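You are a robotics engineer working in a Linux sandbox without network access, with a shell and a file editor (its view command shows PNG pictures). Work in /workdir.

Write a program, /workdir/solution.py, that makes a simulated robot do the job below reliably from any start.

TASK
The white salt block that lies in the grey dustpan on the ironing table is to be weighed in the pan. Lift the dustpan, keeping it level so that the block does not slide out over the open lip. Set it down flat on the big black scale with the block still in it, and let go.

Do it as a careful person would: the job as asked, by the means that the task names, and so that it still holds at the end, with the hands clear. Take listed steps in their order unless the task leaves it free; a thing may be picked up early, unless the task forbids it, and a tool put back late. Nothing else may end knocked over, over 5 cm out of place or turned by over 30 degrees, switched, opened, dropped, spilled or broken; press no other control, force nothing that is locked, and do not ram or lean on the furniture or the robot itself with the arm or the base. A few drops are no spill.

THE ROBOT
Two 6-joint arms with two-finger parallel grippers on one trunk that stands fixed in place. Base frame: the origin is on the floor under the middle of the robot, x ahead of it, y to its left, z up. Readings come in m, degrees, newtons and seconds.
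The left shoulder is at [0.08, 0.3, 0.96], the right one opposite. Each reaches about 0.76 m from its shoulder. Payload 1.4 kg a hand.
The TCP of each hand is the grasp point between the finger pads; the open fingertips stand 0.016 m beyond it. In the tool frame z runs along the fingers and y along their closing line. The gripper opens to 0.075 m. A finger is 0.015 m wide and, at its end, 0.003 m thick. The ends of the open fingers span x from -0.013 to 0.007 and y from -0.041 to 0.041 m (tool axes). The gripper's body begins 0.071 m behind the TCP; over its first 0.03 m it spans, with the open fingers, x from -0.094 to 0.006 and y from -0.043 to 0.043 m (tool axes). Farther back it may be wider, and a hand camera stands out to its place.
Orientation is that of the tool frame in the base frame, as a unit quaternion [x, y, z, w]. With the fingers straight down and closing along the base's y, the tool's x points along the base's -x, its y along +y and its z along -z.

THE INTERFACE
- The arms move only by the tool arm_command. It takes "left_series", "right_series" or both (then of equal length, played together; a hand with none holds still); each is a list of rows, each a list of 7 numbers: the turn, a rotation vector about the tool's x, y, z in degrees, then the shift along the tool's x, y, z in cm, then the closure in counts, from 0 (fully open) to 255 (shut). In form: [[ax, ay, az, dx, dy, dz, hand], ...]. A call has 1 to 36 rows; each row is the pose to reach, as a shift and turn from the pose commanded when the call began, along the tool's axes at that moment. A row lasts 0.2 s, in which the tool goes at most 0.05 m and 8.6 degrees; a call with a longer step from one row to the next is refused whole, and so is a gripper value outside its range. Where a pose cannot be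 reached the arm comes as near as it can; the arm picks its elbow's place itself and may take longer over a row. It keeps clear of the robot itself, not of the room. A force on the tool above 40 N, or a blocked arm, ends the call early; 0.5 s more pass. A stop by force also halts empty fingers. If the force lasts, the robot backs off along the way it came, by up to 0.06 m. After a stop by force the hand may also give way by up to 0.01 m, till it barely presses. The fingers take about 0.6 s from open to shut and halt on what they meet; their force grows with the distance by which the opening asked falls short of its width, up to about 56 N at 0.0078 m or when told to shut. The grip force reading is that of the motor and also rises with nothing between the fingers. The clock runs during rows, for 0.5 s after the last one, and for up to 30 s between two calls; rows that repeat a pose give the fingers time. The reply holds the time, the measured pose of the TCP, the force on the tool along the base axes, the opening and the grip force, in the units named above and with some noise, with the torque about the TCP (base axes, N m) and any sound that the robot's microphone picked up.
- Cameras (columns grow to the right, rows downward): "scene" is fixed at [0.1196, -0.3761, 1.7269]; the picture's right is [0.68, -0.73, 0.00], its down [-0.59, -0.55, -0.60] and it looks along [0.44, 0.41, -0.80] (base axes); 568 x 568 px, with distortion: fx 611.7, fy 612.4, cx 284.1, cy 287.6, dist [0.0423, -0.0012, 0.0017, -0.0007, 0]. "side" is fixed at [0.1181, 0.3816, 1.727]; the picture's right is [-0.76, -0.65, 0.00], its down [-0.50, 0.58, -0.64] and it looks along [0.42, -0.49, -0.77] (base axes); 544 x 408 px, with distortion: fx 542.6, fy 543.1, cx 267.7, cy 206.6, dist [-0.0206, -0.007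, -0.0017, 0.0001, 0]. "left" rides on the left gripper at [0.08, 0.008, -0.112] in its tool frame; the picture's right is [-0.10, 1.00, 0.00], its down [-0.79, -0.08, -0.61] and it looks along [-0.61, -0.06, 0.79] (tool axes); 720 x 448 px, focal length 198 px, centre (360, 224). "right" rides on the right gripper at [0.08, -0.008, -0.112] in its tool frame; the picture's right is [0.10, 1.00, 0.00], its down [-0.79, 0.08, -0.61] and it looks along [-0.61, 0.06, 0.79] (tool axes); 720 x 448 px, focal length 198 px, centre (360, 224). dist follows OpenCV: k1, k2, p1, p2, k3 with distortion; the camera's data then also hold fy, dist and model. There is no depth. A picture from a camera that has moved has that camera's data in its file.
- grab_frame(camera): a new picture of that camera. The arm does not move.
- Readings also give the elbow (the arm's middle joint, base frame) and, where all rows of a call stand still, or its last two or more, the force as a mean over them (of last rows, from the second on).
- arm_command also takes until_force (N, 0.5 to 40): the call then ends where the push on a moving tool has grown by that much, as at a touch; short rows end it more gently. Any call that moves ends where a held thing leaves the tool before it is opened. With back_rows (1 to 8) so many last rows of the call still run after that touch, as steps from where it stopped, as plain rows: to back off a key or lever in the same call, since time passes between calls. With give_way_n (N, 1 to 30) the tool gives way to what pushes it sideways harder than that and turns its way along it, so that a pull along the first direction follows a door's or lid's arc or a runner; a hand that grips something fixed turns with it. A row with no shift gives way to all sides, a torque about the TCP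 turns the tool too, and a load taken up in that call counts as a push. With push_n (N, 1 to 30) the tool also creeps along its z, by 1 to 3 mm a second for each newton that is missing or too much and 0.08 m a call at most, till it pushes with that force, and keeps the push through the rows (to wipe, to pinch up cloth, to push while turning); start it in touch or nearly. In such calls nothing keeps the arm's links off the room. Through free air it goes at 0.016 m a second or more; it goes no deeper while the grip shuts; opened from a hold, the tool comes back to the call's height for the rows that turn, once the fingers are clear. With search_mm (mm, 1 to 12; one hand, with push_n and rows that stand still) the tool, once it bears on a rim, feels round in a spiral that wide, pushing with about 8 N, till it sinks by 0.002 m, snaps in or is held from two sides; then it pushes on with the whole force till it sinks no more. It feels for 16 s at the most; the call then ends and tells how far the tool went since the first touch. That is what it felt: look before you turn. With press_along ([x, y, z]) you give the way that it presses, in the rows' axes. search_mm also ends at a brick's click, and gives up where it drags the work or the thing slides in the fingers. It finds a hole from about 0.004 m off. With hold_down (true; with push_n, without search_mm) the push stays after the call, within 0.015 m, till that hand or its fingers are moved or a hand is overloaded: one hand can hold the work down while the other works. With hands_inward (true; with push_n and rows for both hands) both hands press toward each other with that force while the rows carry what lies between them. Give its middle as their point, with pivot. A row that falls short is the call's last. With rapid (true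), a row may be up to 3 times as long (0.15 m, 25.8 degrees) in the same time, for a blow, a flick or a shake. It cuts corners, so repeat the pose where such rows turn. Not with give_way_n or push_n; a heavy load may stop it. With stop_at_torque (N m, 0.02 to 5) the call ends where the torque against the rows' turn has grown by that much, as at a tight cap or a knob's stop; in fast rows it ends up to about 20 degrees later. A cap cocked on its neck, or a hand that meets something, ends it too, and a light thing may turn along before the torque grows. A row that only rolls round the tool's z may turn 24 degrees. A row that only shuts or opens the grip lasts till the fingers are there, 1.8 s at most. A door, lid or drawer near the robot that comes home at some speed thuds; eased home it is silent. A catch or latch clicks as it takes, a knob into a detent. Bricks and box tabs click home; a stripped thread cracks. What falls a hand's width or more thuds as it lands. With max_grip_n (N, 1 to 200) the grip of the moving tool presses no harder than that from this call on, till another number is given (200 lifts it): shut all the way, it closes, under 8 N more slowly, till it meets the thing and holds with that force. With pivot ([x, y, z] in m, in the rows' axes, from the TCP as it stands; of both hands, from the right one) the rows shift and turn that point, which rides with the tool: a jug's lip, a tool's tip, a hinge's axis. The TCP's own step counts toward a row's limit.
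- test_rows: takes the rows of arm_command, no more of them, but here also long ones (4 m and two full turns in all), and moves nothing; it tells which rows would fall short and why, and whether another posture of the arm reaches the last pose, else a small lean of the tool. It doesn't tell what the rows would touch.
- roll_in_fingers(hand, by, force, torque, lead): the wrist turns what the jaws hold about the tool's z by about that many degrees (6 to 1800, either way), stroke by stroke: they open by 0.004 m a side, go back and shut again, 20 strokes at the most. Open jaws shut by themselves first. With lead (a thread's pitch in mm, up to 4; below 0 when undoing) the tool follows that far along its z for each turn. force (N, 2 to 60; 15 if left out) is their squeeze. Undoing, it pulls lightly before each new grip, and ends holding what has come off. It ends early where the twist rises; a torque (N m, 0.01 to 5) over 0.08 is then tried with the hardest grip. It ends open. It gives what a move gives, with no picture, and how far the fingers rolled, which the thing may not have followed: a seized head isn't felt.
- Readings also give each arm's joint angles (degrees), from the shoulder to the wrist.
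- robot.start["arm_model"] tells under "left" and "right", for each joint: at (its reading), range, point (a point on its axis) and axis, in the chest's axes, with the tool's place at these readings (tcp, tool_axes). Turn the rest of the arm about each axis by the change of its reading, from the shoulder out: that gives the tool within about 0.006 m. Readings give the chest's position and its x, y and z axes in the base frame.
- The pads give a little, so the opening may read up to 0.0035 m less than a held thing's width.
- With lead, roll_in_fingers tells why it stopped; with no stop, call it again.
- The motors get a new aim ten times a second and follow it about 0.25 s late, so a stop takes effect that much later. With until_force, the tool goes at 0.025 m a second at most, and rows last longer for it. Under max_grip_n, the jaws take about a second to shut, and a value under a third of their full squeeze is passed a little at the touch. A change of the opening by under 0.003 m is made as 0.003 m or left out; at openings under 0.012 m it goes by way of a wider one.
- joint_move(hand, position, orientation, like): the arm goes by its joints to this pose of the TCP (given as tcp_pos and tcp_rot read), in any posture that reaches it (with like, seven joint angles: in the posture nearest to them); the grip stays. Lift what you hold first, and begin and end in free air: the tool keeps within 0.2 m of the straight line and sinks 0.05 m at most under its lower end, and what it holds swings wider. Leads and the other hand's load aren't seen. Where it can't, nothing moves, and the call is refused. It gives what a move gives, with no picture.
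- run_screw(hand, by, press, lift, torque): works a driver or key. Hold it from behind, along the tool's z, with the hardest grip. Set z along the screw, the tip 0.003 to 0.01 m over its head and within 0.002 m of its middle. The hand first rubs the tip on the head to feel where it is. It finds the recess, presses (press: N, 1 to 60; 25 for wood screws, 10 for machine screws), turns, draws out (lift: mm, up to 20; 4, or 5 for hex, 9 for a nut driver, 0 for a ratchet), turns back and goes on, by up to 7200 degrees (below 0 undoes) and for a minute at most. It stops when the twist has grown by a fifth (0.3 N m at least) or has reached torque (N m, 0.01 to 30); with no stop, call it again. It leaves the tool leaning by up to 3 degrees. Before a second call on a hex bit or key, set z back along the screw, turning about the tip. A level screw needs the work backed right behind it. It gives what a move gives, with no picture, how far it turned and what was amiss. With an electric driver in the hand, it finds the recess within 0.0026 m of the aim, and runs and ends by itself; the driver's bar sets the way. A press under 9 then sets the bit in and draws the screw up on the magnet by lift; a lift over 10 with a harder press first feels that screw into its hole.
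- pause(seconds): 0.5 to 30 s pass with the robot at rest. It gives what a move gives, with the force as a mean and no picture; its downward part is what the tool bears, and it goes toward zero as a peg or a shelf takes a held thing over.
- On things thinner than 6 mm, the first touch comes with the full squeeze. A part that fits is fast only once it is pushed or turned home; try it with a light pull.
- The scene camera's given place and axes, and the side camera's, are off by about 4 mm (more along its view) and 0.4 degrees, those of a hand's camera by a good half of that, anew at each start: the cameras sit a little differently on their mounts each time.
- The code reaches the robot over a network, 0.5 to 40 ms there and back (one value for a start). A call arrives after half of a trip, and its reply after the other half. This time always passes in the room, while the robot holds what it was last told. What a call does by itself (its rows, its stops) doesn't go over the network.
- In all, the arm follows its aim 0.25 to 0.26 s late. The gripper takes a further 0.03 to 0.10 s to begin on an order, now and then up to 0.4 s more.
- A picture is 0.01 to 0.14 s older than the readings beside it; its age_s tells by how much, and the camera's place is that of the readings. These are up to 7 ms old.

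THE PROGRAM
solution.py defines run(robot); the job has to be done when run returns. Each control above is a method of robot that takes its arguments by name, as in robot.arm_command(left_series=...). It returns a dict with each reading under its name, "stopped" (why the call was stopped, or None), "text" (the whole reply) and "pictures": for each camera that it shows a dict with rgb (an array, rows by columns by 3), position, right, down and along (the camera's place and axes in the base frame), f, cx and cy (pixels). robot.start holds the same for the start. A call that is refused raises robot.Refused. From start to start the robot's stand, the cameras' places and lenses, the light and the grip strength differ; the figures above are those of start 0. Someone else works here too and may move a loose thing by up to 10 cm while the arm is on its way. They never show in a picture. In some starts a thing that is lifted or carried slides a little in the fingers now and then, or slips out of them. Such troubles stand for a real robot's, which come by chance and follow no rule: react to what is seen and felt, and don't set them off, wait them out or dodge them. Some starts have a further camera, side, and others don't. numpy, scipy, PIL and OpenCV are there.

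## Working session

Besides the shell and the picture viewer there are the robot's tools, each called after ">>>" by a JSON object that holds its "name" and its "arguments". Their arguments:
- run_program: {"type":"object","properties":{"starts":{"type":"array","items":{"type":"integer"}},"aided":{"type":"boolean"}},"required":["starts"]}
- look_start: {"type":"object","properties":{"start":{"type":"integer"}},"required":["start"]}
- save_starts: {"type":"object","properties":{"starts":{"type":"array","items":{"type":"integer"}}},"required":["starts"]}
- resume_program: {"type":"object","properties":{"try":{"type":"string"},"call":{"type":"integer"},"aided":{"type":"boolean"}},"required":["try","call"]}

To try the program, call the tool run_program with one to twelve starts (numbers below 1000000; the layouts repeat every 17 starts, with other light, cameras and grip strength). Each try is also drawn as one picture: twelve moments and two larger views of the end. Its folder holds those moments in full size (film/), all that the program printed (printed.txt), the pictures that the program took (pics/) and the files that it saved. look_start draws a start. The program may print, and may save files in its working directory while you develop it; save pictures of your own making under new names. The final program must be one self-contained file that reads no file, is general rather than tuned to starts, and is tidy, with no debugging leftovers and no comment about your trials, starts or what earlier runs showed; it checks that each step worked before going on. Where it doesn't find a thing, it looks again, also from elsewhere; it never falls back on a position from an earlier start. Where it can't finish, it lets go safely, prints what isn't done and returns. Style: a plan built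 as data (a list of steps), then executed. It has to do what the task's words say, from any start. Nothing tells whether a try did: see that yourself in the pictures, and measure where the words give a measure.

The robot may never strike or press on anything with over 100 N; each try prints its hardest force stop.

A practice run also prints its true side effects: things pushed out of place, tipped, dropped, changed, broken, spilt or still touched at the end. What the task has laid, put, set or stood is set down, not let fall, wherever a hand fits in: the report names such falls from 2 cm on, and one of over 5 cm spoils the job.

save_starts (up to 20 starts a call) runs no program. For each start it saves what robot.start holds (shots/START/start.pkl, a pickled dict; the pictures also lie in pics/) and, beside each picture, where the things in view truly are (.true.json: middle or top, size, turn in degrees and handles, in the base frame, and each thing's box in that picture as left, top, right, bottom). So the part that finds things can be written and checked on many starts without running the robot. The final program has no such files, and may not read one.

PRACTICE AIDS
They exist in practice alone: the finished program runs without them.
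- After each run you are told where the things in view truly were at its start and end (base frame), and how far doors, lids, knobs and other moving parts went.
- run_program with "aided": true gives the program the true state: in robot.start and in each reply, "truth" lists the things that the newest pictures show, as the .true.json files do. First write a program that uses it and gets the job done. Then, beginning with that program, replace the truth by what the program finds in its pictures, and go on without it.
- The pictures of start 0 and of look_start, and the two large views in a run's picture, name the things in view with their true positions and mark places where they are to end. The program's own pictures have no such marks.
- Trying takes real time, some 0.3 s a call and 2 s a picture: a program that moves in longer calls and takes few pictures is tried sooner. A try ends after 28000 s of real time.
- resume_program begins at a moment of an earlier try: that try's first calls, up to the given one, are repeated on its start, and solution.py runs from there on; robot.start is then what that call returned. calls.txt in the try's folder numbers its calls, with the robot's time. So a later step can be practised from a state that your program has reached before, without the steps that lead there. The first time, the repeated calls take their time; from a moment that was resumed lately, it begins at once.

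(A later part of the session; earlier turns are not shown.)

View /workdir/dev/m0.png

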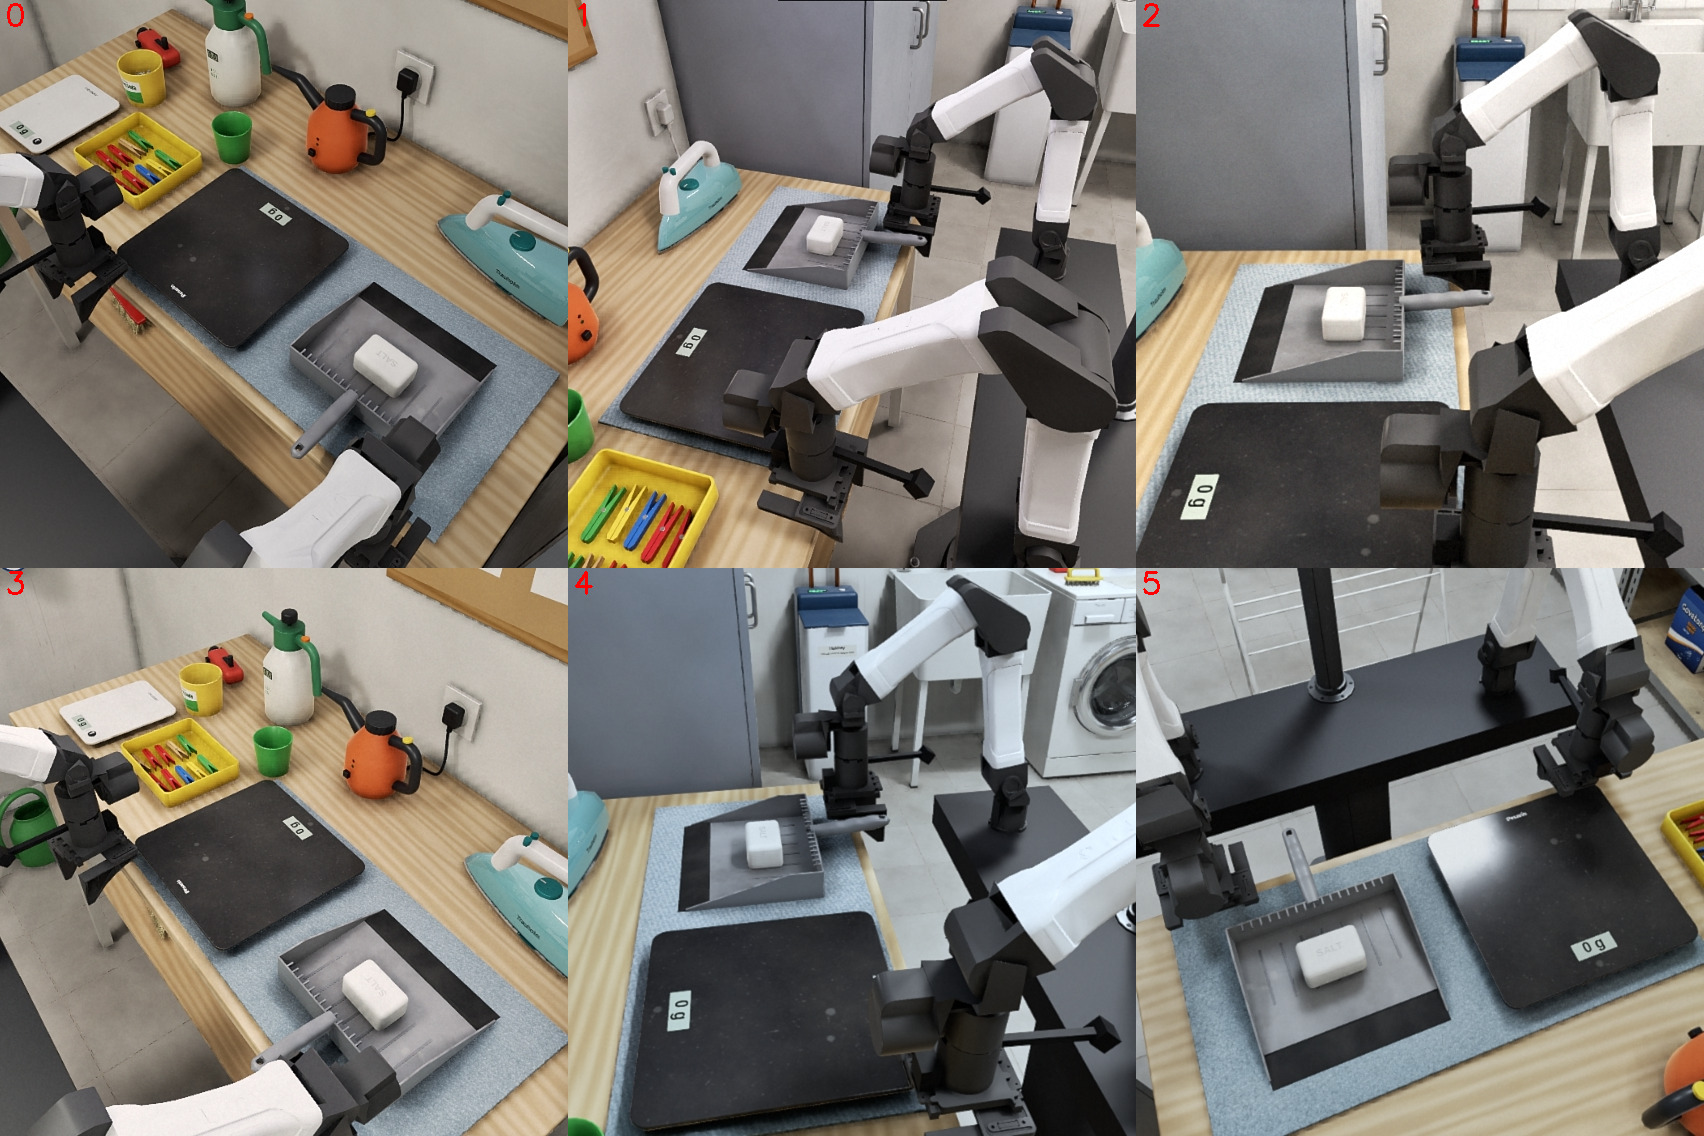

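View /workdir/dev/m1.png

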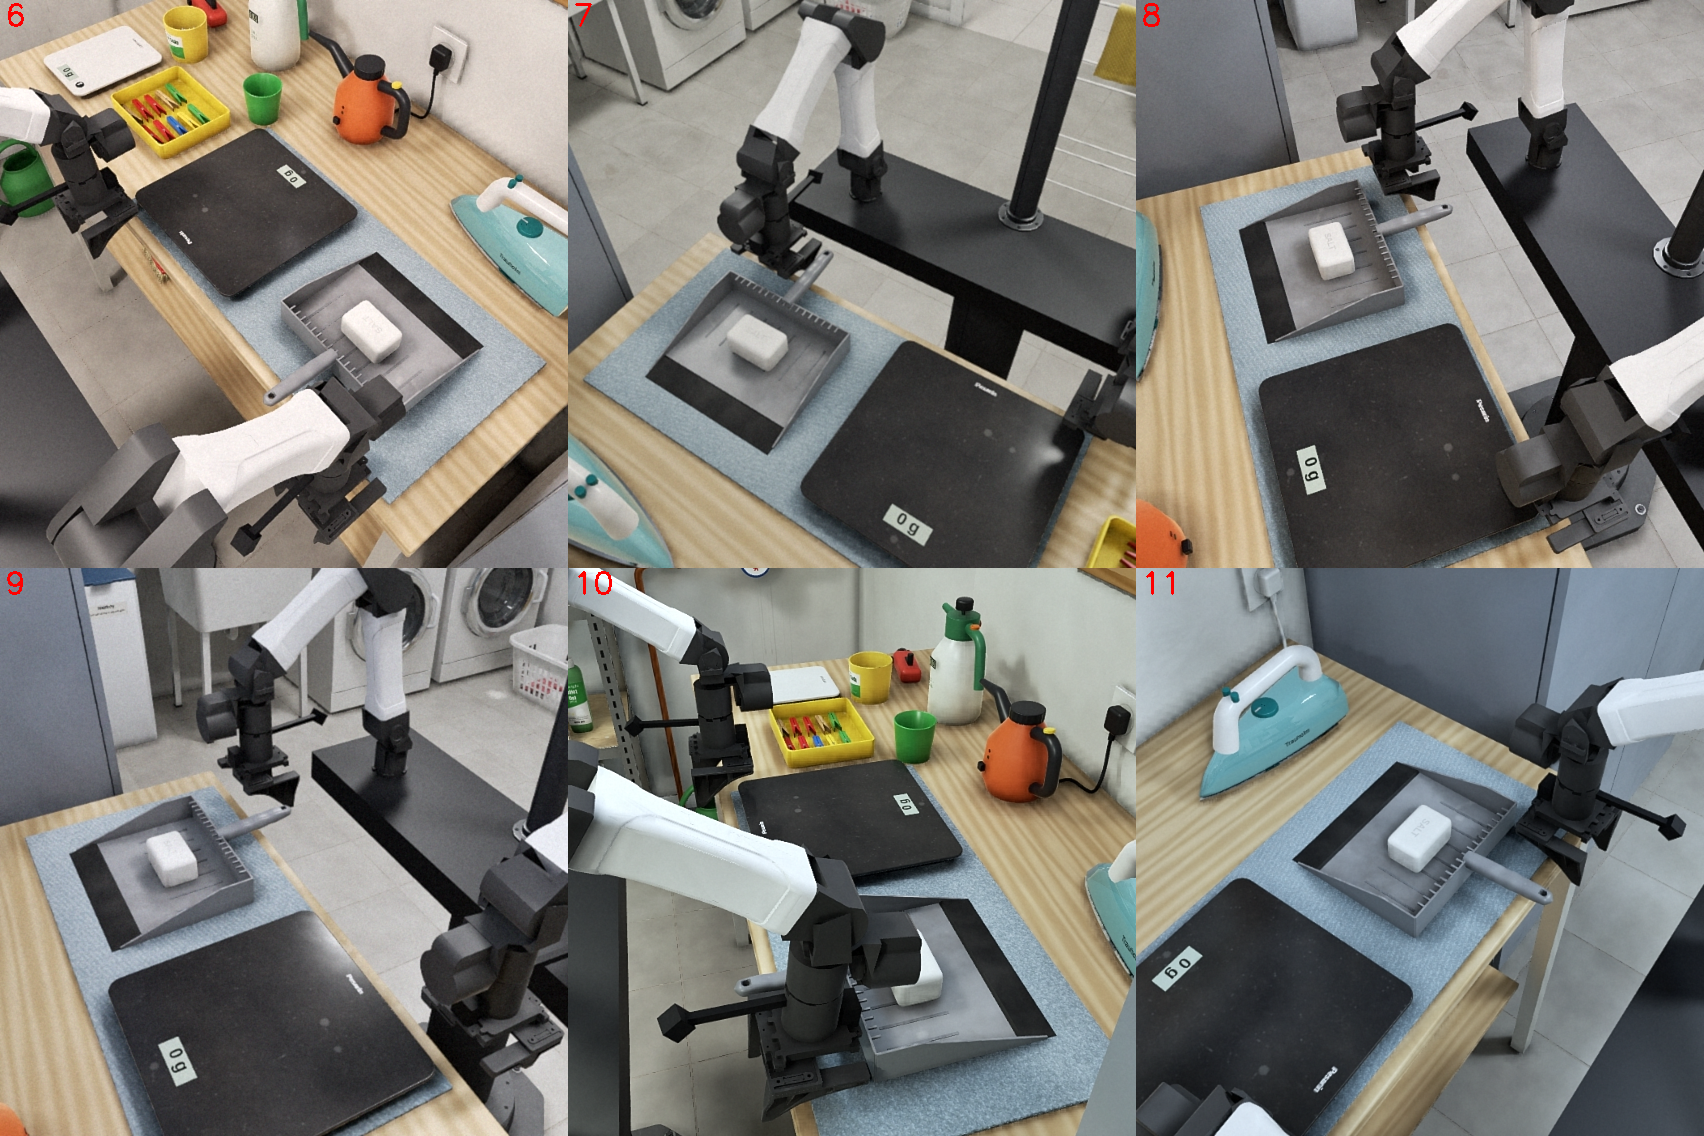

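View /workdir/dev/m2.png

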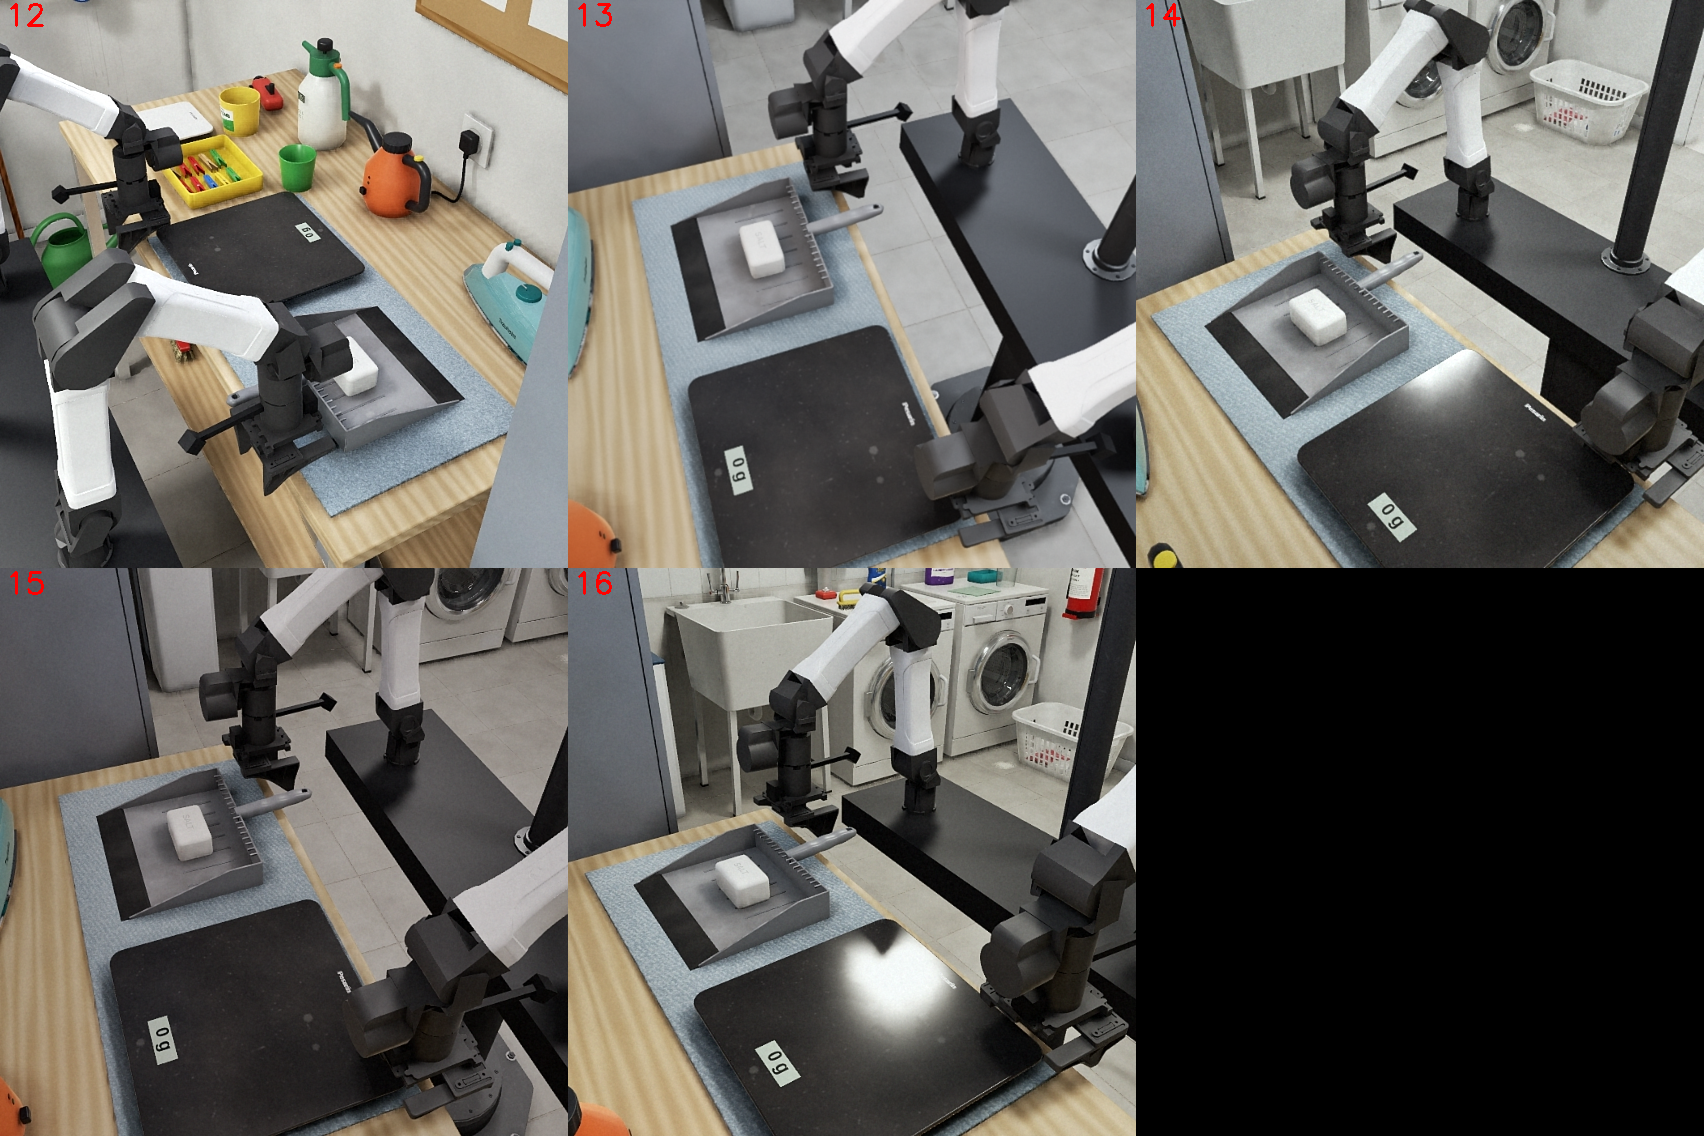

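```bash
cd /workdir; cat > dev/tr.py <<'E'
import json,glob
for i in range(17):
    T={}
    for f in glob.glob(f'shots/{i}/pics/*.true.json'):
        for t in json.load(open(f))['things']:
            T[t['name']]=t
    print(i, [n for n in T if 'peg' not in n or 'box' in n])
    for n in ['dustpan','salt block','bathroom scale','bathroom scale pan']:
        t=T.get(n)
        if t: print('   ',{k:v for k,v in t.items() if k not in('box','tilt')})
E
python3 dev/tr.py
```

```text
0 ['dustpan', 'bathroom scale pan', 'salt block', 'bathroom scale', 'peg box']
    {'name': 'dustpan', 'centre': [0.522, -0.17, 0.918], 'size': [0.343, 0.245, 0.064], 'yaw': 0.0, 'foot_top_z': [0.886, 0.95], 'handles': [[0.403, -0.17, 0.935]]}
    {'name': 'salt block', 'centre': [0.56, -0.17, 0.912], 'size': [0.085, 0.055, 0.045], 'yaw': 90.0, 'foot_top_z': [0.889, 0.935]}
    {'name': 'bathroom scale', 'centre': [0.57, 0.17, 0.898], 'size': [0.3, 0.3, 0.024], 'yaw': 90.0, 'foot_top_z': [0.886, 0.91]}
    {'name': 'bathroom scale pan', 'top': [0.552, 0.17, 0.91], 'size': [0.276, 0.22], 'yaw': 90.0}
1 ['dustpan', 'bathroom scale pan', 'salt block', 'bathroom scale', 'peg box']
    {'name': 'dustpan', 'centre': [0.472, -0.22, 0.918], 'size': [0.343, 0.245, 0.064], 'yaw': 0.0, 'foot_top_z': [0.886, 0.95], 'handles': [[0.353, -0.22, 0.935]]}
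    {'name': 'salt block', 'centre': [0.51, -0.22, 0.912], 'size': [0.085, 0.055, 0.045], 'yaw': 90.0, 'foot_top_z': [0.889, 0.935]}
    {'name': 'bathroom scale', 'centre': [0.52, 0.12, 0.898], 'size': [0.3, 0.3, 0.024], 'yaw': 90.0, 'foot_top_z': [0.886, 0.91]}
    {'name': 'bathroom scale pan', 'top': [0.502, 0.12, 0.91], 'size': [0.276, 0.22], 'yaw': 90.0}
2 ['dustpan', 'bathroom scale pan', 'salt block', 'bathroom scale', 'peg box']
    {'name': 'dustpan', 'centre': [0.472, -0.17, 0.918], 'size': [0.343, 0.245, 0.064], 'yaw': 0.0, 'foot_top_z': [0.886, 0.95], 'handles': [[0.353, -0.17, 0.935]]}
    {'name': 'salt block', 'centre': [0.51, -0.17, 0.912], 'size': [0.085, 0.055, 0.045], 'yaw': 90.0, 'foot_top_z': [0.889, 0.935]}
    {'name': 'bathroom scale', 'centre': [0.52, 0.17, 0.898], 'size': [0.3, 0.3, 0.024], 'yaw': 90.0, 'foot_top_z': [0.886, 0.91]}
    {'name': 'bathroom scale pan', 'top': [0.502, 0.17, 0.91], 'size': [0.276, 0.22], 'yaw': 90.0}
3 ['dustpan', 'bathroom scale pan', 'salt block', 'bathroom scale', 'peg box']
    {'name': 'dustpan', 'centre': [0.522, -0.17, 0.918], 'size': [0.343, 0.245, 0.064], 'yaw': 0.0, 'foot_top_z': [0.886, 0.95], 'handles': [[0.403, -0.17, 0.935]]}
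    {'name': 'salt block', 'centre': [0.56, -0.17, 0.912], 'size': [0.085, 0.055, 0.045], 'yaw': 90.0, 'foot_top_z': [0.889, 0.935]}
    {'name': 'bathroom scale', 'centre': [0.57, 0.17, 0.898], 'size': [0.3, 0.3, 0.024], 'yaw': 90.0, 'foot_top_z': [0.886, 0.91]}
    {'name': 'bathroom scale pan', 'top': [0.552, 0.17, 0.91], 'size': [0.276, 0.22], 'yaw': 90.0}
4 ['dustpan', 'bathroom scale pan', 'salt block', 'bathroom scale', 'peg box']
    {'name': 'dustpan', 'centre': [0.472, -0.22, 0.918], 'size': [0.343, 0.245, 0.064], 'yaw': 0.0, 'foot_top_z': [0.886, 0.95], 'handles': [[0.353, -0.22, 0.935]]}
    {'name': 'salt block', 'centre': [0.51, -0.22, 0.912], 'size': [0.085, 0.055, 0.045], 'yaw': 90.0, 'foot_top_z': [0.889, 0.935]}
    {'name': 'bathroom scale', 'centre': [0.52, 0.12, 0.898], 'size': [0.3, 0.3, 0.024], 'yaw': 90.0, 'foot_top_z': [0.886, 0.91]}
    {'name': 'bathroom scale pan', 'top': [0.502, 0.12, 0.91], 'size': [0.276, 0.22], 'yaw': 90.0}
5 ['dustpan', 'bathroom scale pan', 'salt block', 'bathroom scale', 'peg box']
    {'name': 'dustpan', 'centre': [0.472, -0.17, 0.918], 'size': [0.343, 0.245, 0.064], 'yaw': 0.0, 'foot_top_z': [0.886, 0.95], 'handles': [[0.353, -0.17, 0.935]]}
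    {'name': 'salt block', 'centre': [0.51, -0.17, 0.912], 'size': [0.085, 0.055, 0.045], 'yaw': 90.0, 'foot_top_z': [0.889, 0.935]}
    {'name': 'bathroom scale', 'centre': [0.52, 0.17, 0.898], 'size': [0.3, 0.3, 0.024], 'yaw': 90.0, 'foot_top_z': [0.886, 0.91]}
    {'name': 'bathroom scale pan', 'top': [0.502, 0.17, 0.91], 'size': [0.276, 0.22], 'yaw': 90.0}
6 ['dustpan', 'bathroom scale pan', 'salt block', 'bathroom scale', 'peg box']
    {'name': 'dustpan', 'centre': [0.522, -0.17, 0.918], 'size': [0.343, 0.245, 0.064], 'yaw': 0.0, 'foot_top_z': [0.886, 0.95], 'handles': [[0.403, -0.17, 0.935]]}
    {'name': 'salt block', 'centre': [0.56, -0.17, 0.912], 'size': [0.085, 0.055, 0.045], 'yaw': 90.0, 'foot_top_z': [0.889, 0.935]}
    {'name': 'bathroom scale', 'centre': [0.57, 0.17, 0.898], 'size': [0.3, 0.3, 0.024], 'yaw': 90.0, 'foot_top_z': [0.886, 0.91]}
    {'name': 'bathroom scale pan', 'top': [0.552, 0.17, 0.91], 'size': [0.276, 0.22], 'yaw': 90.0}
7 ['dustpan', 'bathroom scale pan', 'salt block', 'bathroom scale', 'peg box']
    {'name': 'dustpan', 'centre': [0.472, -0.22, 0.918], 'size': [0.343, 0.245, 0.064], 'yaw': 0.0, 'foot_top_z': [0.886, 0.95], 'handles': [[0.353, -0.22, 0.935]]}
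    {'name': 'salt block', 'centre': [0.51, -0.22, 0.912], 'size': [0.085, 0.055, 0.045], 'yaw': 90.0, 'foot_top_z': [0.889, 0.935]}
    {'name': 'bathroom scale', 'centre': [0.52, 0.12, 0.898], 'size': [0.3, 0.3, 0.024], 'yaw': 90.0, 'foot_top_z': [0.886, 0.91]}
    {'name': 'bathroom scale pan', 'top': [0.502, 0.12, 0.91], 'size': [0.276, 0.22], 'yaw': 90.0}
8 ['dustpan', 'bathroom scale pan', 'salt block', 'bathroom scale', 'peg box']
    {'name': 'dustpan', 'centre': [0.472, -0.17, 0.918], 'size': [0.343, 0.245, 0.064], 'yaw': 0.0, 'foot_top_z': [0.886, 0.95], 'handles': [[0.353, -0.17, 0.935]]}
    {'name': 'salt block', 'centre': [0.51, -0.17, 0.912], 'size': [0.085, 0.055, 0.045], 'yaw': 90.0, 'foot_top_z': [0.889, 0.935]}
    {'name': 'bathroom scale', 'centre': [0.52, 0.17, 0.898], 'size': [0.3, 0.3, 0.024], 'yaw': 90.0, 'foot_top_z': [0.886, 0.91]}
    {'name': 'bathroom scale pan', 'top': [0.502, 0.17, 0.91], 'size': [0.276, 0.22], 'yaw': 90.0}
9 ['dustpan', 'bathroom scale pan', 'salt block', 'bathroom scale', 'peg box']
    {'name': 'dustpan', 'centre': [0.522, -0.17, 0.918], 'size': [0.343, 0.245, 0.064], 'yaw': 0.0, 'foot_top_z': [0.886, 0.95], 'handles': [[0.403, -0.17, 0.935]]}
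    {'name': 'salt block', 'centre': [0.56, -0.17, 0.912], 'size': [0.085, 0.055, 0.045], 'yaw': 90.0, 'foot_top_z': [0.889, 0.935]}
    {'name': 'bathroom scale', 'centre': [0.57, 0.17, 0.898], 'size': [0.3, 0.3, 0.024], 'yaw': 90.0, 'foot_top_z': [0.886, 0.91]}
    {'name': 'bathroom scale pan', 'top': [0.552, 0.17, 0.91], 'size': [0.276, 0.22], 'yaw': 90.0}
10 ['dustpan', 'bathroom scale pan', 'salt block', 'bathroom scale', 'peg box']
    {'name': 'dustpan', 'centre': [0.472, -0.22, 0.918], 'size': [0.343, 0.245, 0.064], 'yaw': 0.0, 'foot_top_z': [0.886, 0.95], 'handles': [[0.353, -0.22, 0.935]]}
    {'name': 'salt block', 'centre': [0.51, -0.22, 0.912], 'size': [0.085, 0.055, 0.045], 'yaw': 90.0, 'foot_top_z': [0.889, 0.935]}
    {'name': 'bathroom scale', 'centre': [0.52, 0.12, 0.898], 'size': [0.3, 0.3, 0.024], 'yaw': 90.0, 'foot_top_z': [0.886, 0.91]}
    {'name': 'bathroom scale pan', 'top': [0.502, 0.12, 0.91], 'size': [0.276, 0.22], 'yaw': 90.0}
11 ['dustpan', 'bathroom scale pan', 'salt block', 'bathroom scale', 'peg box']
    {'name': 'dustpan', 'centre': [0.472, -0.17, 0.918], 'size': [0.343, 0.245, 0.064], 'yaw': 0.0, 'foot_top_z': [0.886, 0.95], 'handles': [[0.353, -0.17, 0.935]]}
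    {'name': 'salt block', 'centre': [0.51, -0.17, 0.912], 'size': [0.085, 0.055, 0.045], 'yaw': 90.0, 'foot_top_z': [0.889, 0.935]}
    {'name': 'bathroom scale', 'centre': [0.52, 0.17, 0.898], 'size': [0.3, 0.3, 0.024], 'yaw': 90.0, 'foot_top_z': [0.886, 0.91]}
    {'name': 'bathroom scale pan', 'top': [0.502, 0.17, 0.91], 'size': [0.276, 0.22], 'yaw': 90.0}
12 ['dustpan', 'bathroom scale pan', 'salt block', 'peg box', 'bathroom scale']
    {'name': 'dustpan', 'centre': [0.472, -0.22, 0.918], 'size': [0.343, 0.245, 0.064], 'yaw': 0.0, 'foot_top_z': [0.886, 0.95], 'handles': [[0.353, -0.22, 0.935]]}
    {'name': 'salt block', 'centre': [0.51, -0.22, 0.912], 'size': [0.085, 0.055, 0.045], 'yaw': 90.0, 'foot_top_z': [0.889, 0.935]}
    {'name': 'bathroom scale', 'centre': [0.52, 0.12, 0.898], 'size': [0.3, 0.3, 0.024], 'yaw': 90.0, 'foot_top_z': [0.886, 0.91]}
    {'name': 'bathroom scale pan', 'top': [0.502, 0.12, 0.91], 'size': [0.276, 0.22], 'yaw': 90.0}
13 ['dustpan', 'bathroom scale pan', 'salt block', 'bathroom scale', 'peg box']
    {'name': 'dustpan', 'centre': [0.472, -0.17, 0.918], 'size': [0.343, 0.245, 0.064], 'yaw': 0.0, 'foot_top_z': [0.886, 0.95], 'handles': [[0.353, -0.17, 0.935]]}
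    {'name': 'salt block', 'centre': [0.51, -0.17, 0.912], 'size': [0.085, 0.055, 0.045], 'yaw': 90.0, 'foot_top_z': [0.889, 0.935]}
    {'name': 'bathroom scale', 'centre': [0.52, 0.17, 0.898], 'size': [0.3, 0.3, 0.024], 'yaw': 90.0, 'foot_top_z': [0.886, 0.91]}
    {'name': 'bathroom scale pan', 'top': [0.502, 0.17, 0.91], 'size': [0.276, 0.22], 'yaw': 90.0}
14 ['dustpan', 'bathroom scale pan', 'salt block', 'bathroom scale', 'peg box']
    {'name': 'dustpan', 'centre': [0.472, -0.17, 0.918], 'size': [0.343, 0.245, 0.064], 'yaw': 0.0, 'foot_top_z': [0.886, 0.95], 'handles': [[0.353, -0.17, 0.935]]}
    {'name': 'salt block', 'centre': [0.51, -0.17, 0.912], 'size': [0.085, 0.055, 0.045], 'yaw': 90.0, 'foot_top_z': [0.889, 0.935]}
    {'name': 'bathroom scale', 'centre': [0.52, 0.17, 0.898], 'size': [0.3, 0.3, 0.024], 'yaw': 90.0, 'foot_top_z': [0.886, 0.91]}
    {'name': 'bathroom scale pan', 'top': [0.502, 0.17, 0.91], 'size': [0.276, 0.22], 'yaw': 90.0}
15 ['dustpan', 'bathroom scale pan', 'salt block', 'bathroom scale', 'peg box']
    {'name': 'dustpan', 'centre': [0.472, -0.17, 0.918], 'size': [0.343, 0.245, 0.064], 'yaw': 0.0, 'foot_top_z': [0.886, 0.95], 'handles': [[0.353, -0.17, 0.935]]}
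    {'name': 'salt block', 'centre': [0.51, -0.17, 0.912], 'size': [0.085, 0.055, 0.045], 'yaw': 90.0, 'foot_top_z': [0.889, 0.935]}
    {'name': 'bathroom scale', 'centre': [0.52, 0.17, 0.898], 'size': [0.3, 0.3, 0.024], 'yaw': 90.0, 'foot_top_z': [0.886, 0.91]}
    {'name': 'bathroom scale pan', 'top': [0.502, 0.17, 0.91], 'size': [0.276, 0.22], 'yaw': 90.0}
16 ['dustpan', 'bathroom scale pan', 'salt block', 'bathroom scale', 'peg box']
    {'name': 'dustpan', 'centre': [0.472, -0.17, 0.918], 'size': [0.343, 0.245, 0.064], 'yaw': 0.0, 'foot_top_z': [0.886, 0.95], 'handles': [[0.353, -0.17, 0.935]]}
    {'name': 'salt block', 'centre': [0.51, -0.17, 0.912], 'size': [0.085, 0.055, 0.045], 'yaw': 90.0, 'foot_top_z': [0.889, 0.935]}
    {'name': 'bathroom scale', 'centre': [0.52, 0.17, 0.898], 'size': [0.3, 0.3, 0.024], 'yaw': 90.0, 'foot_top_z': [0.886, 0.91]}
    {'name': 'bathroom scale pan', 'top': [0.502, 0.17, 0.91], 'size': [0.276, 0.22], 'yaw': 90.0}
```

```bash
cd /workdir; cat > dev/base.py <<'E'
import numpy as np, cv2, pickle
from scipy.spatial.transform import Rotation as Rot
np.set_printoptions(precision=4, suppress=True, linewidth=160)
DOWN = np.diag([-1.0, 1.0, -1.0])
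def rz(d): return Rot.from_euler('z', d, degrees=True).as_matrix()
def ry(d): return Rot.from_euler('y', d, degrees=True).as_matrix()
def rx(d): return Rot.from_euler('x', d, degrees=True).as_matrix()
class Arm:
    def __init__(s, robot, side):
        s.robot, s.side, s.last, s.grip = robot, side, robot.start, 0
        s.cp, s.cR = s.pose()
        s.n = 0
    def pose(s, r=None):
        r = r or s.last
        return np.array(r[s.side+'_tcp_pos']), Rot.from_quat(r[s.side+'_tcp_rot']).as_matrix()
    def rows(s, p, R, step=0.03, turn=6, hold=0, grip=None):
        if grip is not None: s.grip = grip
        d = s.cR.T @ (np.array(p) - s.cp); w = Rot.from_matrix(s.cR.T @ R).as_rotvec(degrees=True)
        n = int(max(1, np.ceil(np.linalg.norm(d)/step), np.ceil(np.linalg.norm(w)/turn)))
        return [[*(w*k/n), *(d*100*k/n), s.grip] for k in list(range(1, n+1))+[n]*hold]
    def go(s, p, R=None, step=0.03, turn=6, hold=0, grip=None, **kw):
        R = s.cR if R is None else R
        rows = [[float(v) for v in r[:6]]+[int(r[6])] for r in s.rows(p, R, step, turn, hold, grip)]
        r = s.robot.arm_command(**{s.side+'_series': rows}, **kw)
        s.cp, s.cR, s.last = np.array(p, float), R, r
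        s.show('go')
        return r
    def show(s, tag):
        r = s.last; p, R = s.pose()
        print(tag, s.side, 't', r['time_s'], 'cmd', s.cp, 'err', (p-s.cp)*1000, 'rot', Rot.from_matrix(R@s.cR.T).as_rotvec(degrees=True).round(1), 'F', r[s.side+'_wrist_force'], 'T', r[s.side+'_torque'], 'w', r[s.side+'_width'], r[s.side+'_grip_force'], 'q', r[s.side+'_joint angles'], r['stopped'], list(r['pictures']))
def truth(r, name):
    for t in r.get('truth') or []:
        if t['name'] == name: return t
def snap(robot, tag, cams):
    out = {}
    for c in cams:
        r = robot.grab_frame(camera=c); out[c] = r
    pickle.dump(out, open(f'snap_{tag}.pkl', 'wb'))
    return r
E
cat dev/base.py > solution.py; cat >> solution.py <<'E'
def run(robot):
    print(robot.start.keys(), robot.start.get('truth'))
    L, R = Arm(robot, 'left'), Arm(robot, 'right')
    r = L.go([0.25, 0.42, 1.08]); print(r['text'])
    R.go([0.3, -0.3, 1.08])
    snap(robot, 'a', ['scene', 'side'])
    R.go([0.40, -0.17, 1.08]); snap(robot, 'b', ['right'])
    R.go([0.40, -0.17, 1.00]); snap(robot, 'c', ['right'])
    R.go([0.50, -0.17, 1.00]); snap(robot, 'd', ['right'])
    R.go([0.65, -0.17, 1.05]); snap(robot, 'e', ['right'])
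    R.go([0.45, -0.15, 1.0], rz(80)@DOWN); snap(robot, 'f', ['right'])
    R.go([0.45, -0.19, 1.0], rz(-80)@DOWN); snap(robot, 'g', ['right'])
    r = R.go([0.45, 0.10, 1.05], DOWN); snap(robot, 'h', ['right'])
    print(r['text'])
E
```

```text
(no output)
```

>>> {"name": "run_program", "arguments": {"starts": [0], "aided": true}}

```text
start 0: the program ran to its end; ended at 21 s after 18 calls; force stops 0; side effects: none; picture: runs/002_start0/film.png
truly, at the start (base frame, m): dustpan middle [0.522, -0.17, 0.918], turned 0.0 degrees; bathroom scale pan top [0.552, 0.17, 0.91], turned 90.0 degrees; clothes peg jaw middle [0.545, 0.455, 0.889], turned to -0.0 degrees (shut 0.0, open 17.0); salt block middle [0.56, -0.17, 0.912], turned 90.0 degrees; bathroom scale middle [0.57, 0.17, 0.898], turned 90.0 degrees; clothes peg middle [0.564, 0.449, 0.889], turned -92.0 degrees; clothes peg jaw middle [0.572, 0.452, 0.889], turned to -0.0 degrees (shut 0.0, open 17.0); clothes peg middle [0.593, 0.442, 0.889], turned -91.0 degrees; clothes peg jaw middle [0.601, 0.445, 0.889], turned to -0.0 degrees (shut 0.0, open 17.0); clothes peg jaw middle [0.545, 0.539, 0.889], turned to -0.0 degrees (shut 0.0, open 17.0); clothes peg middle [0.62, 0.439, 0.889], turned -87.0 degrees; clothes peg middle [0.564, 0.533, 0.889], turned -93.0 degrees; peg box middle [0.608, 0.48, 0.9], turned -90.0 degrees; clothes peg jaw middle [0.628, 0.443, 0.889], turned to -0.0 degrees (shut 0.0, open 17.0); clothes peg jaw middle [0.573, 0.536, 0.889], turned to -0.0 degrees (shut 0.0, open 17.0); clothes peg middle [0.592, 0.53, 0.889], turned -92.0 degrees
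truly, at the end (base frame, m): dustpan middle [0.522, -0.17, 0.918], turned 0.0 degrees; bathroom scale pan top [0.552, 0.17, 0.91], turned 90.0 degrees; clothes peg jaw middle [0.545, 0.455, 0.889], turned to -0.0 degrees (shut 0.0, open 17.0); clothes peg middle [0.564, 0.449, 0.889], turned -92.0 degrees; clothes peg jaw middle [0.572, 0.452, 0.889], turned to -0.0 degrees (shut 0.0, open 17.0); salt block middle [0.56, -0.17, 0.912], turned 90.0 degrees; clothes peg jaw middle [0.545, 0.539, 0.889], turned to -0.0 degrees (shut 0.0, open 17.0); bathroom scale middle [0.57, 0.17, 0.898], turned 90.0 degrees; clothes peg middle [0.593, 0.442, 0.889], turned -91.0 degrees; clothes peg middle [0.564, 0.533, 0.889], turned -93.0 degrees; clothes peg jaw middle [0.601, 0.445, 0.889], turned to -0.0 degrees (shut 0.0, open 17.0); clothes peg jaw middle [0.573, 0.536, 0.889], turned to -0.0 degrees (shut 0.0, open 17.0); peg box middle [0.608, 0.48, 0.9], turned -90.0 degrees; clothes peg middle [0.592, 0.53, 0.889], turned -92.0 degrees; clothes peg middle [0.62, 0.439, 0.889], turned -87.0 degrees; clothes peg jaw middle [0.601, 0.533, 0.889], turned to -0.0 degrees (shut 0.0, open 17.0)
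truly, parts that move: clothes peg jaw turns from 0 (shut) to 17 (open) degrees: -0 at the start, -0 to -0 on the way, -0 at the end; clothes peg jaw turns from 0 (shut) to 17 (open) degrees: -0 at the start, -0 to -0 on the way, -0 at the end; clothes peg jaw turns from 0 (shut) to 17 (open) degrees: -0 at the start, -0 to -0 on the way, -0 at the end; clothes peg jaw turns from 0 (shut) to 17 (open) degrees: -0 at the start, -0 to -0 on the way, -0 at the end; clothes peg jaw turns from 0 (shut) to 17 (open) degrees: -0 at the start, -0 to -0 on the way, -0 at the end; clothes peg jaw turns from 0 (shut) to 17 (open) degrees: -0 at the start, -0 to -0 on the way, -0 at the end; clothes peg jaw turns from 0 (shut) to 17 (open) degrees: -0 at the start, -0 to -0 on the way, -0 at the end
right_elbow: [0.1161, -0.2998, 1.221]
left joints allow a turn about the tool's z of: [50.0, -110.0]
chest position: [0.0001, -0.0001, 0.9602]
chest axes: [[1.0, 0.0, 0.0], [0.0, 1.0, 0.0], [0.0, 0.0, 1.0]]
go right t 3.7 cmd [ 0.3  -0.3   1.08] err [  0.3   0.2 -46.3] rot [ 0.  -0.1  0. ] F [-4.2, 0.3, -4.3] T [0.0, -0.01, 0.01] w 0.075 0.1 q [0.4, 3.7, 0.0, 88.6, 87.7, 90.5, -0.2] None []
go right t 4.7 cmd [ 0.4  -0.17  1.08] err [-73.  -95.1 -47.8] rot [ 0.1 -0.5  0. ] F [-5.9, -2.0, -4.3] T [0.04, 0.02, 0.09] w 0.075 0.1 q [6.7, 9.8, 0.0, 82.0, 87.9, 90.3, 6.1] None []
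go right t 5.8 cmd [ 0.4  -0.17  1.  ] err [-69.  -93.7 -47.9] rot [ 0.2 -0.6  0. ] F [2.3, 0.5, 1.9] T [-0.01, 0.06, 0.05] w 0.075 0.1 q [6.8, 9.6, 0.0, 100.4, 69.4, 90.3, 6.2] None []
go right t 7.2 cmd [ 0.5  -0.17  1.  ] err [-74.2 -91.9 -45.2] rot [ 0.1 -0.9 -0.1] F [-8.3, -0.2, -2.7] T [0.0, -0.08, -0.03] w 0.075 0.1 q [5.5, 31.0, 0.0, 70.6, 77.5, 90.3, 5.1] None []
go right t 8.1 cmd [ 0.65 -0.17  1.05] err [-187.3  -91.8  -81. ] rot [ 0.1 -1.  -0.1] F [-13.3, -0.6, -4.7] T [-0.01, -0.08, -0.03] w 0.075 0.2 q [5.1, 42.3, 0.0, 48.8, 87.8, 90.3, 4.6] None []
go right t 11.5 cmd [ 0.45 -0.15  1.  ] err [-183.6  -91.4  -86.8] rot [ 0.2 -0.6 -0.6] F [5.3, -0.5, 1.8] T [-0.02, 0.02, -0.04] w 0.075 0.0 q [25.5, -6.1, 0.0, 125.7, 59.7, 90.2, -53.9] None []
go right t 17.4 cmd [ 0.45 -0.19  1.  ] err [-182.4  -93.3  -87.1] rot [-0.1 -0.8  0.6] F [4.7, -1.3, 1.5] T [0.07, 0.03, 0.09] w 0.075 0.1 q [-7.0, -10.9, 0.0, 129.8, 60.2, 89.9, 72.4] None []
go right t 20.8 cmd [0.45 0.1  1.05] err [-184.8  -95.1  -85.4] rot [ 0.3 -0.9 -0.5] F [-4.5, -6.0, -3.5] T [0.05, -0.02, -0.05] w 0.075 0.1 q [50.9, 26.5, 0.0, 75.1, 77.5, 90.5, 51.4] None []
time_s: 20.8
left_tcp_pos: [0.2624, 0.3957, 1.0353]
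left_tcp_rot: [-0.001, 1.0, 0.005, 0.001]
left_wrist_force: [-0.1, -0.6, -1.0]
left_torque: [0.03, 0.03, 0.02]
left_width: 0.075
left_grip_force: 0.0
left_joint angles: [-20.9, -0.8, 0.0, 92.8, 87.8, 90.5, -20.8]
left_elbow: [0.075, 0.3061, 1.2238]
right_tcp_pos: [0.2652, 0.0049, 0.9646]
right_tcp_rot: [0.004, 1.0, 0.003, 0.008]
right_wrist_force: [-4.5, -6.0, -3.5]
right_torque: [0.05, -0.02, -0.05]
right_width: 0.075
right_grip_force: 0.1
right_joint angles: [50.9, 26.5, 0.0, 75.1, 77.5, 90.5, 51.4]
right_elbow: [0.1472, -0.193, 1.196]
right joints allow a turn about the tool's z of: [60.0, -180.0]
chest position: [0.0001, -0.0001, 0.9602]
chest axes: [[1.0, 0.0, 0.0], [0.0, 1.0, 0.0], [0.0, 0.0, 1.0]]
```

```bash
cd /workdir; ls -R runs/002_start0 | head -60; head -c 7000 runs/002_start0/printed.txt | tail -c 2600; cat runs/002_start0/calls.txt | cut -c1-200
```

```text
runs/002_start0:
calls.txt
film
film.png
pics
printed.txt
snap_a.pkl
snap_b.pkl
snap_c.pkl
snap_d.pkl
snap_e.pkl
snap_f.pkl
snap_g.pkl
snap_h.pkl
solution.py

runs/002_start0/film:
00_0s.png
01_0s.png
02_4s.png
03_4s.png
04_4s.png
05_11s.png
06_11s.png
07_17s.png
08_17s.png
09_17s.png
10_21s.png
11_21s.png

runs/002_start0/pics:
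000_left.json
000_left.png
000_right.json
000_right.png
000_scene.json
000_scene.png
000_side.json
000_side.png
003_scene.json
003_scene.png
004_side.json
004_side.png
006_right.json
006_right.png
008_right.json
008_right.png
010_right.json
010_right.png
012_right.json
012_right.png
015_right.json
015_right.png
018_right.json
018_right.png
020_right.json
020_right.png
ght_width: 0.075
right_grip_force: 0.0
right_joint angles: [0.3, 7.9, 0.0, 118.4, 53.6, 90.5, -0.2]
right_elbow: [0.1161, -0.2998, 1.221]
left joints allow a turn about the tool's z of: [50.0, -110.0]
chest position: [0.0001, -0.0001, 0.9602]
chest axes: [[1.0, 0.0, 0.0], [0.0, 1.0, 0.0], [0.0, 0.0, 1.0]]
go right t 3.7 cmd [ 0.3  -0.3   1.08] err [  0.3   0.2 -46.3] rot [ 0.  -0.1  0. ] F [-4.2, 0.3, -4.3] T [0.0, -0.01, 0.01] w 0.075 0.1 q [0.4, 3.7, 0.0, 88.6, 87.7, 90.5, -0.2] None []
go right t 4.7 cmd [ 0.4  -0.17  1.08] err [-73.  -95.1 -47.8] rot [ 0.1 -0.5  0. ] F [-5.9, -2.0, -4.3] T [0.04, 0.02, 0.09] w 0.075 0.1 q [6.7, 9.8, 0.0, 82.0, 87.9, 90.3, 6.1] None []
go right t 5.8 cmd [ 0.4  -0.17  1.  ] err [-69.  -93.7 -47.9] rot [ 0.2 -0.6  0. ] F [2.3, 0.5, 1.9] T [-0.01, 0.06, 0.05] w 0.075 0.1 q [6.8, 9.6, 0.0, 100.4, 69.4, 90.3, 6.2] None []
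go right t 7.2 cmd [ 0.5  -0.17  1.  ] err [-74.2 -91.9 -45.2] rot [ 0.1 -0.9 -0.1] F [-8.3, -0.2, -2.7] T [0.0, -0.08, -0.03] w 0.075 0.1 q [5.5, 31.0, 0.0, 70.6, 77.5, 90.3, 5.1] None []
go right t 8.1 cmd [ 0.65 -0.17  1.05] err [-187.3  -91.8  -81. ] rot [ 0.1 -1.  -0.1] F [-13.3, -0.6, -4.7] T [-0.01, -0.08, -0.03] w 0.075 0.2 q [5.1, 42.3, 0.0, 48.8, 87.8, 90.3, 4.6] None []
go right t 11.5 cmd [ 0.45 -0.15  1.  ] err [-183.6  -91.4  -86.8] rot [ 0.2 -0.6 -0.6] F [5.3, -0.5, 1.8] T [-0.02, 0.02, -0.04] w 0.075 0.0 q [25.5, -6.1, 0.0, 125.7, 59.7, 90.2, -53.9] None []
go right t 17.4 cmd [ 0.45 -0.19  1.  ] err [-182.4  -93.3  -87.1] rot [-0.1 -0.8  0.6] F [4.7, -1.3, 1.5] T [0.07, 0.03, 0.09] w 0.075 0.1 q [-7.0, -10.9, 0.0, 129.8, 60.2, 89.9, 72.4] None []
go right t 20.8 cmd [0.45 0.1  1.05] err [-184.8  -95.1  -85.4] rot [ 0.3 -0.9 -0.5] F [-4.5, -6.0, -3.5] T [0.05, -0.02, -0.05] w 0.075 0.1 q [50.9, 26.5, 0.0, 75.1, 77.5, 90.5, 51.4] None []
time_s: 20.8
left_tcp_pos: [0.2624, 0.3957, 1.0353]
left_tcp_rot: [-0.001, 1.0, 0.005, 0.001]
left_wrist_force: [-0.1, -0.6, -1.0]
left_torque: [0.03, 0.03, 0.02]
left_width: 0.075
left_grip_force: 0.0
left_joint angles: [-20.9, -0.8, 0.0, 92.8, 87.8, 90.5, -20.8]
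left_elbow: [0.075, 0.3061, 1.2238]
right_tcp_pos: [0.2652, 0.0049, 0.9646]
right_tcp_rot: [0.004, 1.0, 0.003, 0.008]
right_wrist_force: [-4.5, -6.0, -3.5]
right_torque: [0.05, -0.02, -0.05]
right_width: 0.075
right_grip_force: 0.1
right_joint angles: [50.9, 26.5, 0.0, 75.1, 77.5, 90.5, 51.4]
right_elbow: [0.1472, -0.193, 1.196]
right joints allow a turn about the tool's z of: [60.0, -180.0]
chest position: [0.0001, -0.0001, 0.9602]
chest axes: [[1.0, 0.0, 0.0], [0.0, 1.0, 0.0], [0.0, 0.0, 1.0]]
1 2.0 s arm_command
2 3.7 s arm_command
3 3.7 s grab_frame
4 3.7 s grab_frame
5 4.7 s arm_command
6 4.7 s grab_frame
7 5.8 s arm_command
8 5.8 s grab_frame
9 7.2 s arm_command
10 7.2 s grab_frame
11 8.1 s arm_command
12 8.1 s grab_frame
13 11.5 s arm_command
14 11.5 s grab_frame
15 17.4 s arm_command
16 17.4 s grab_frame
17 20.8 s arm_command
18 20.8 s grab_frame
```

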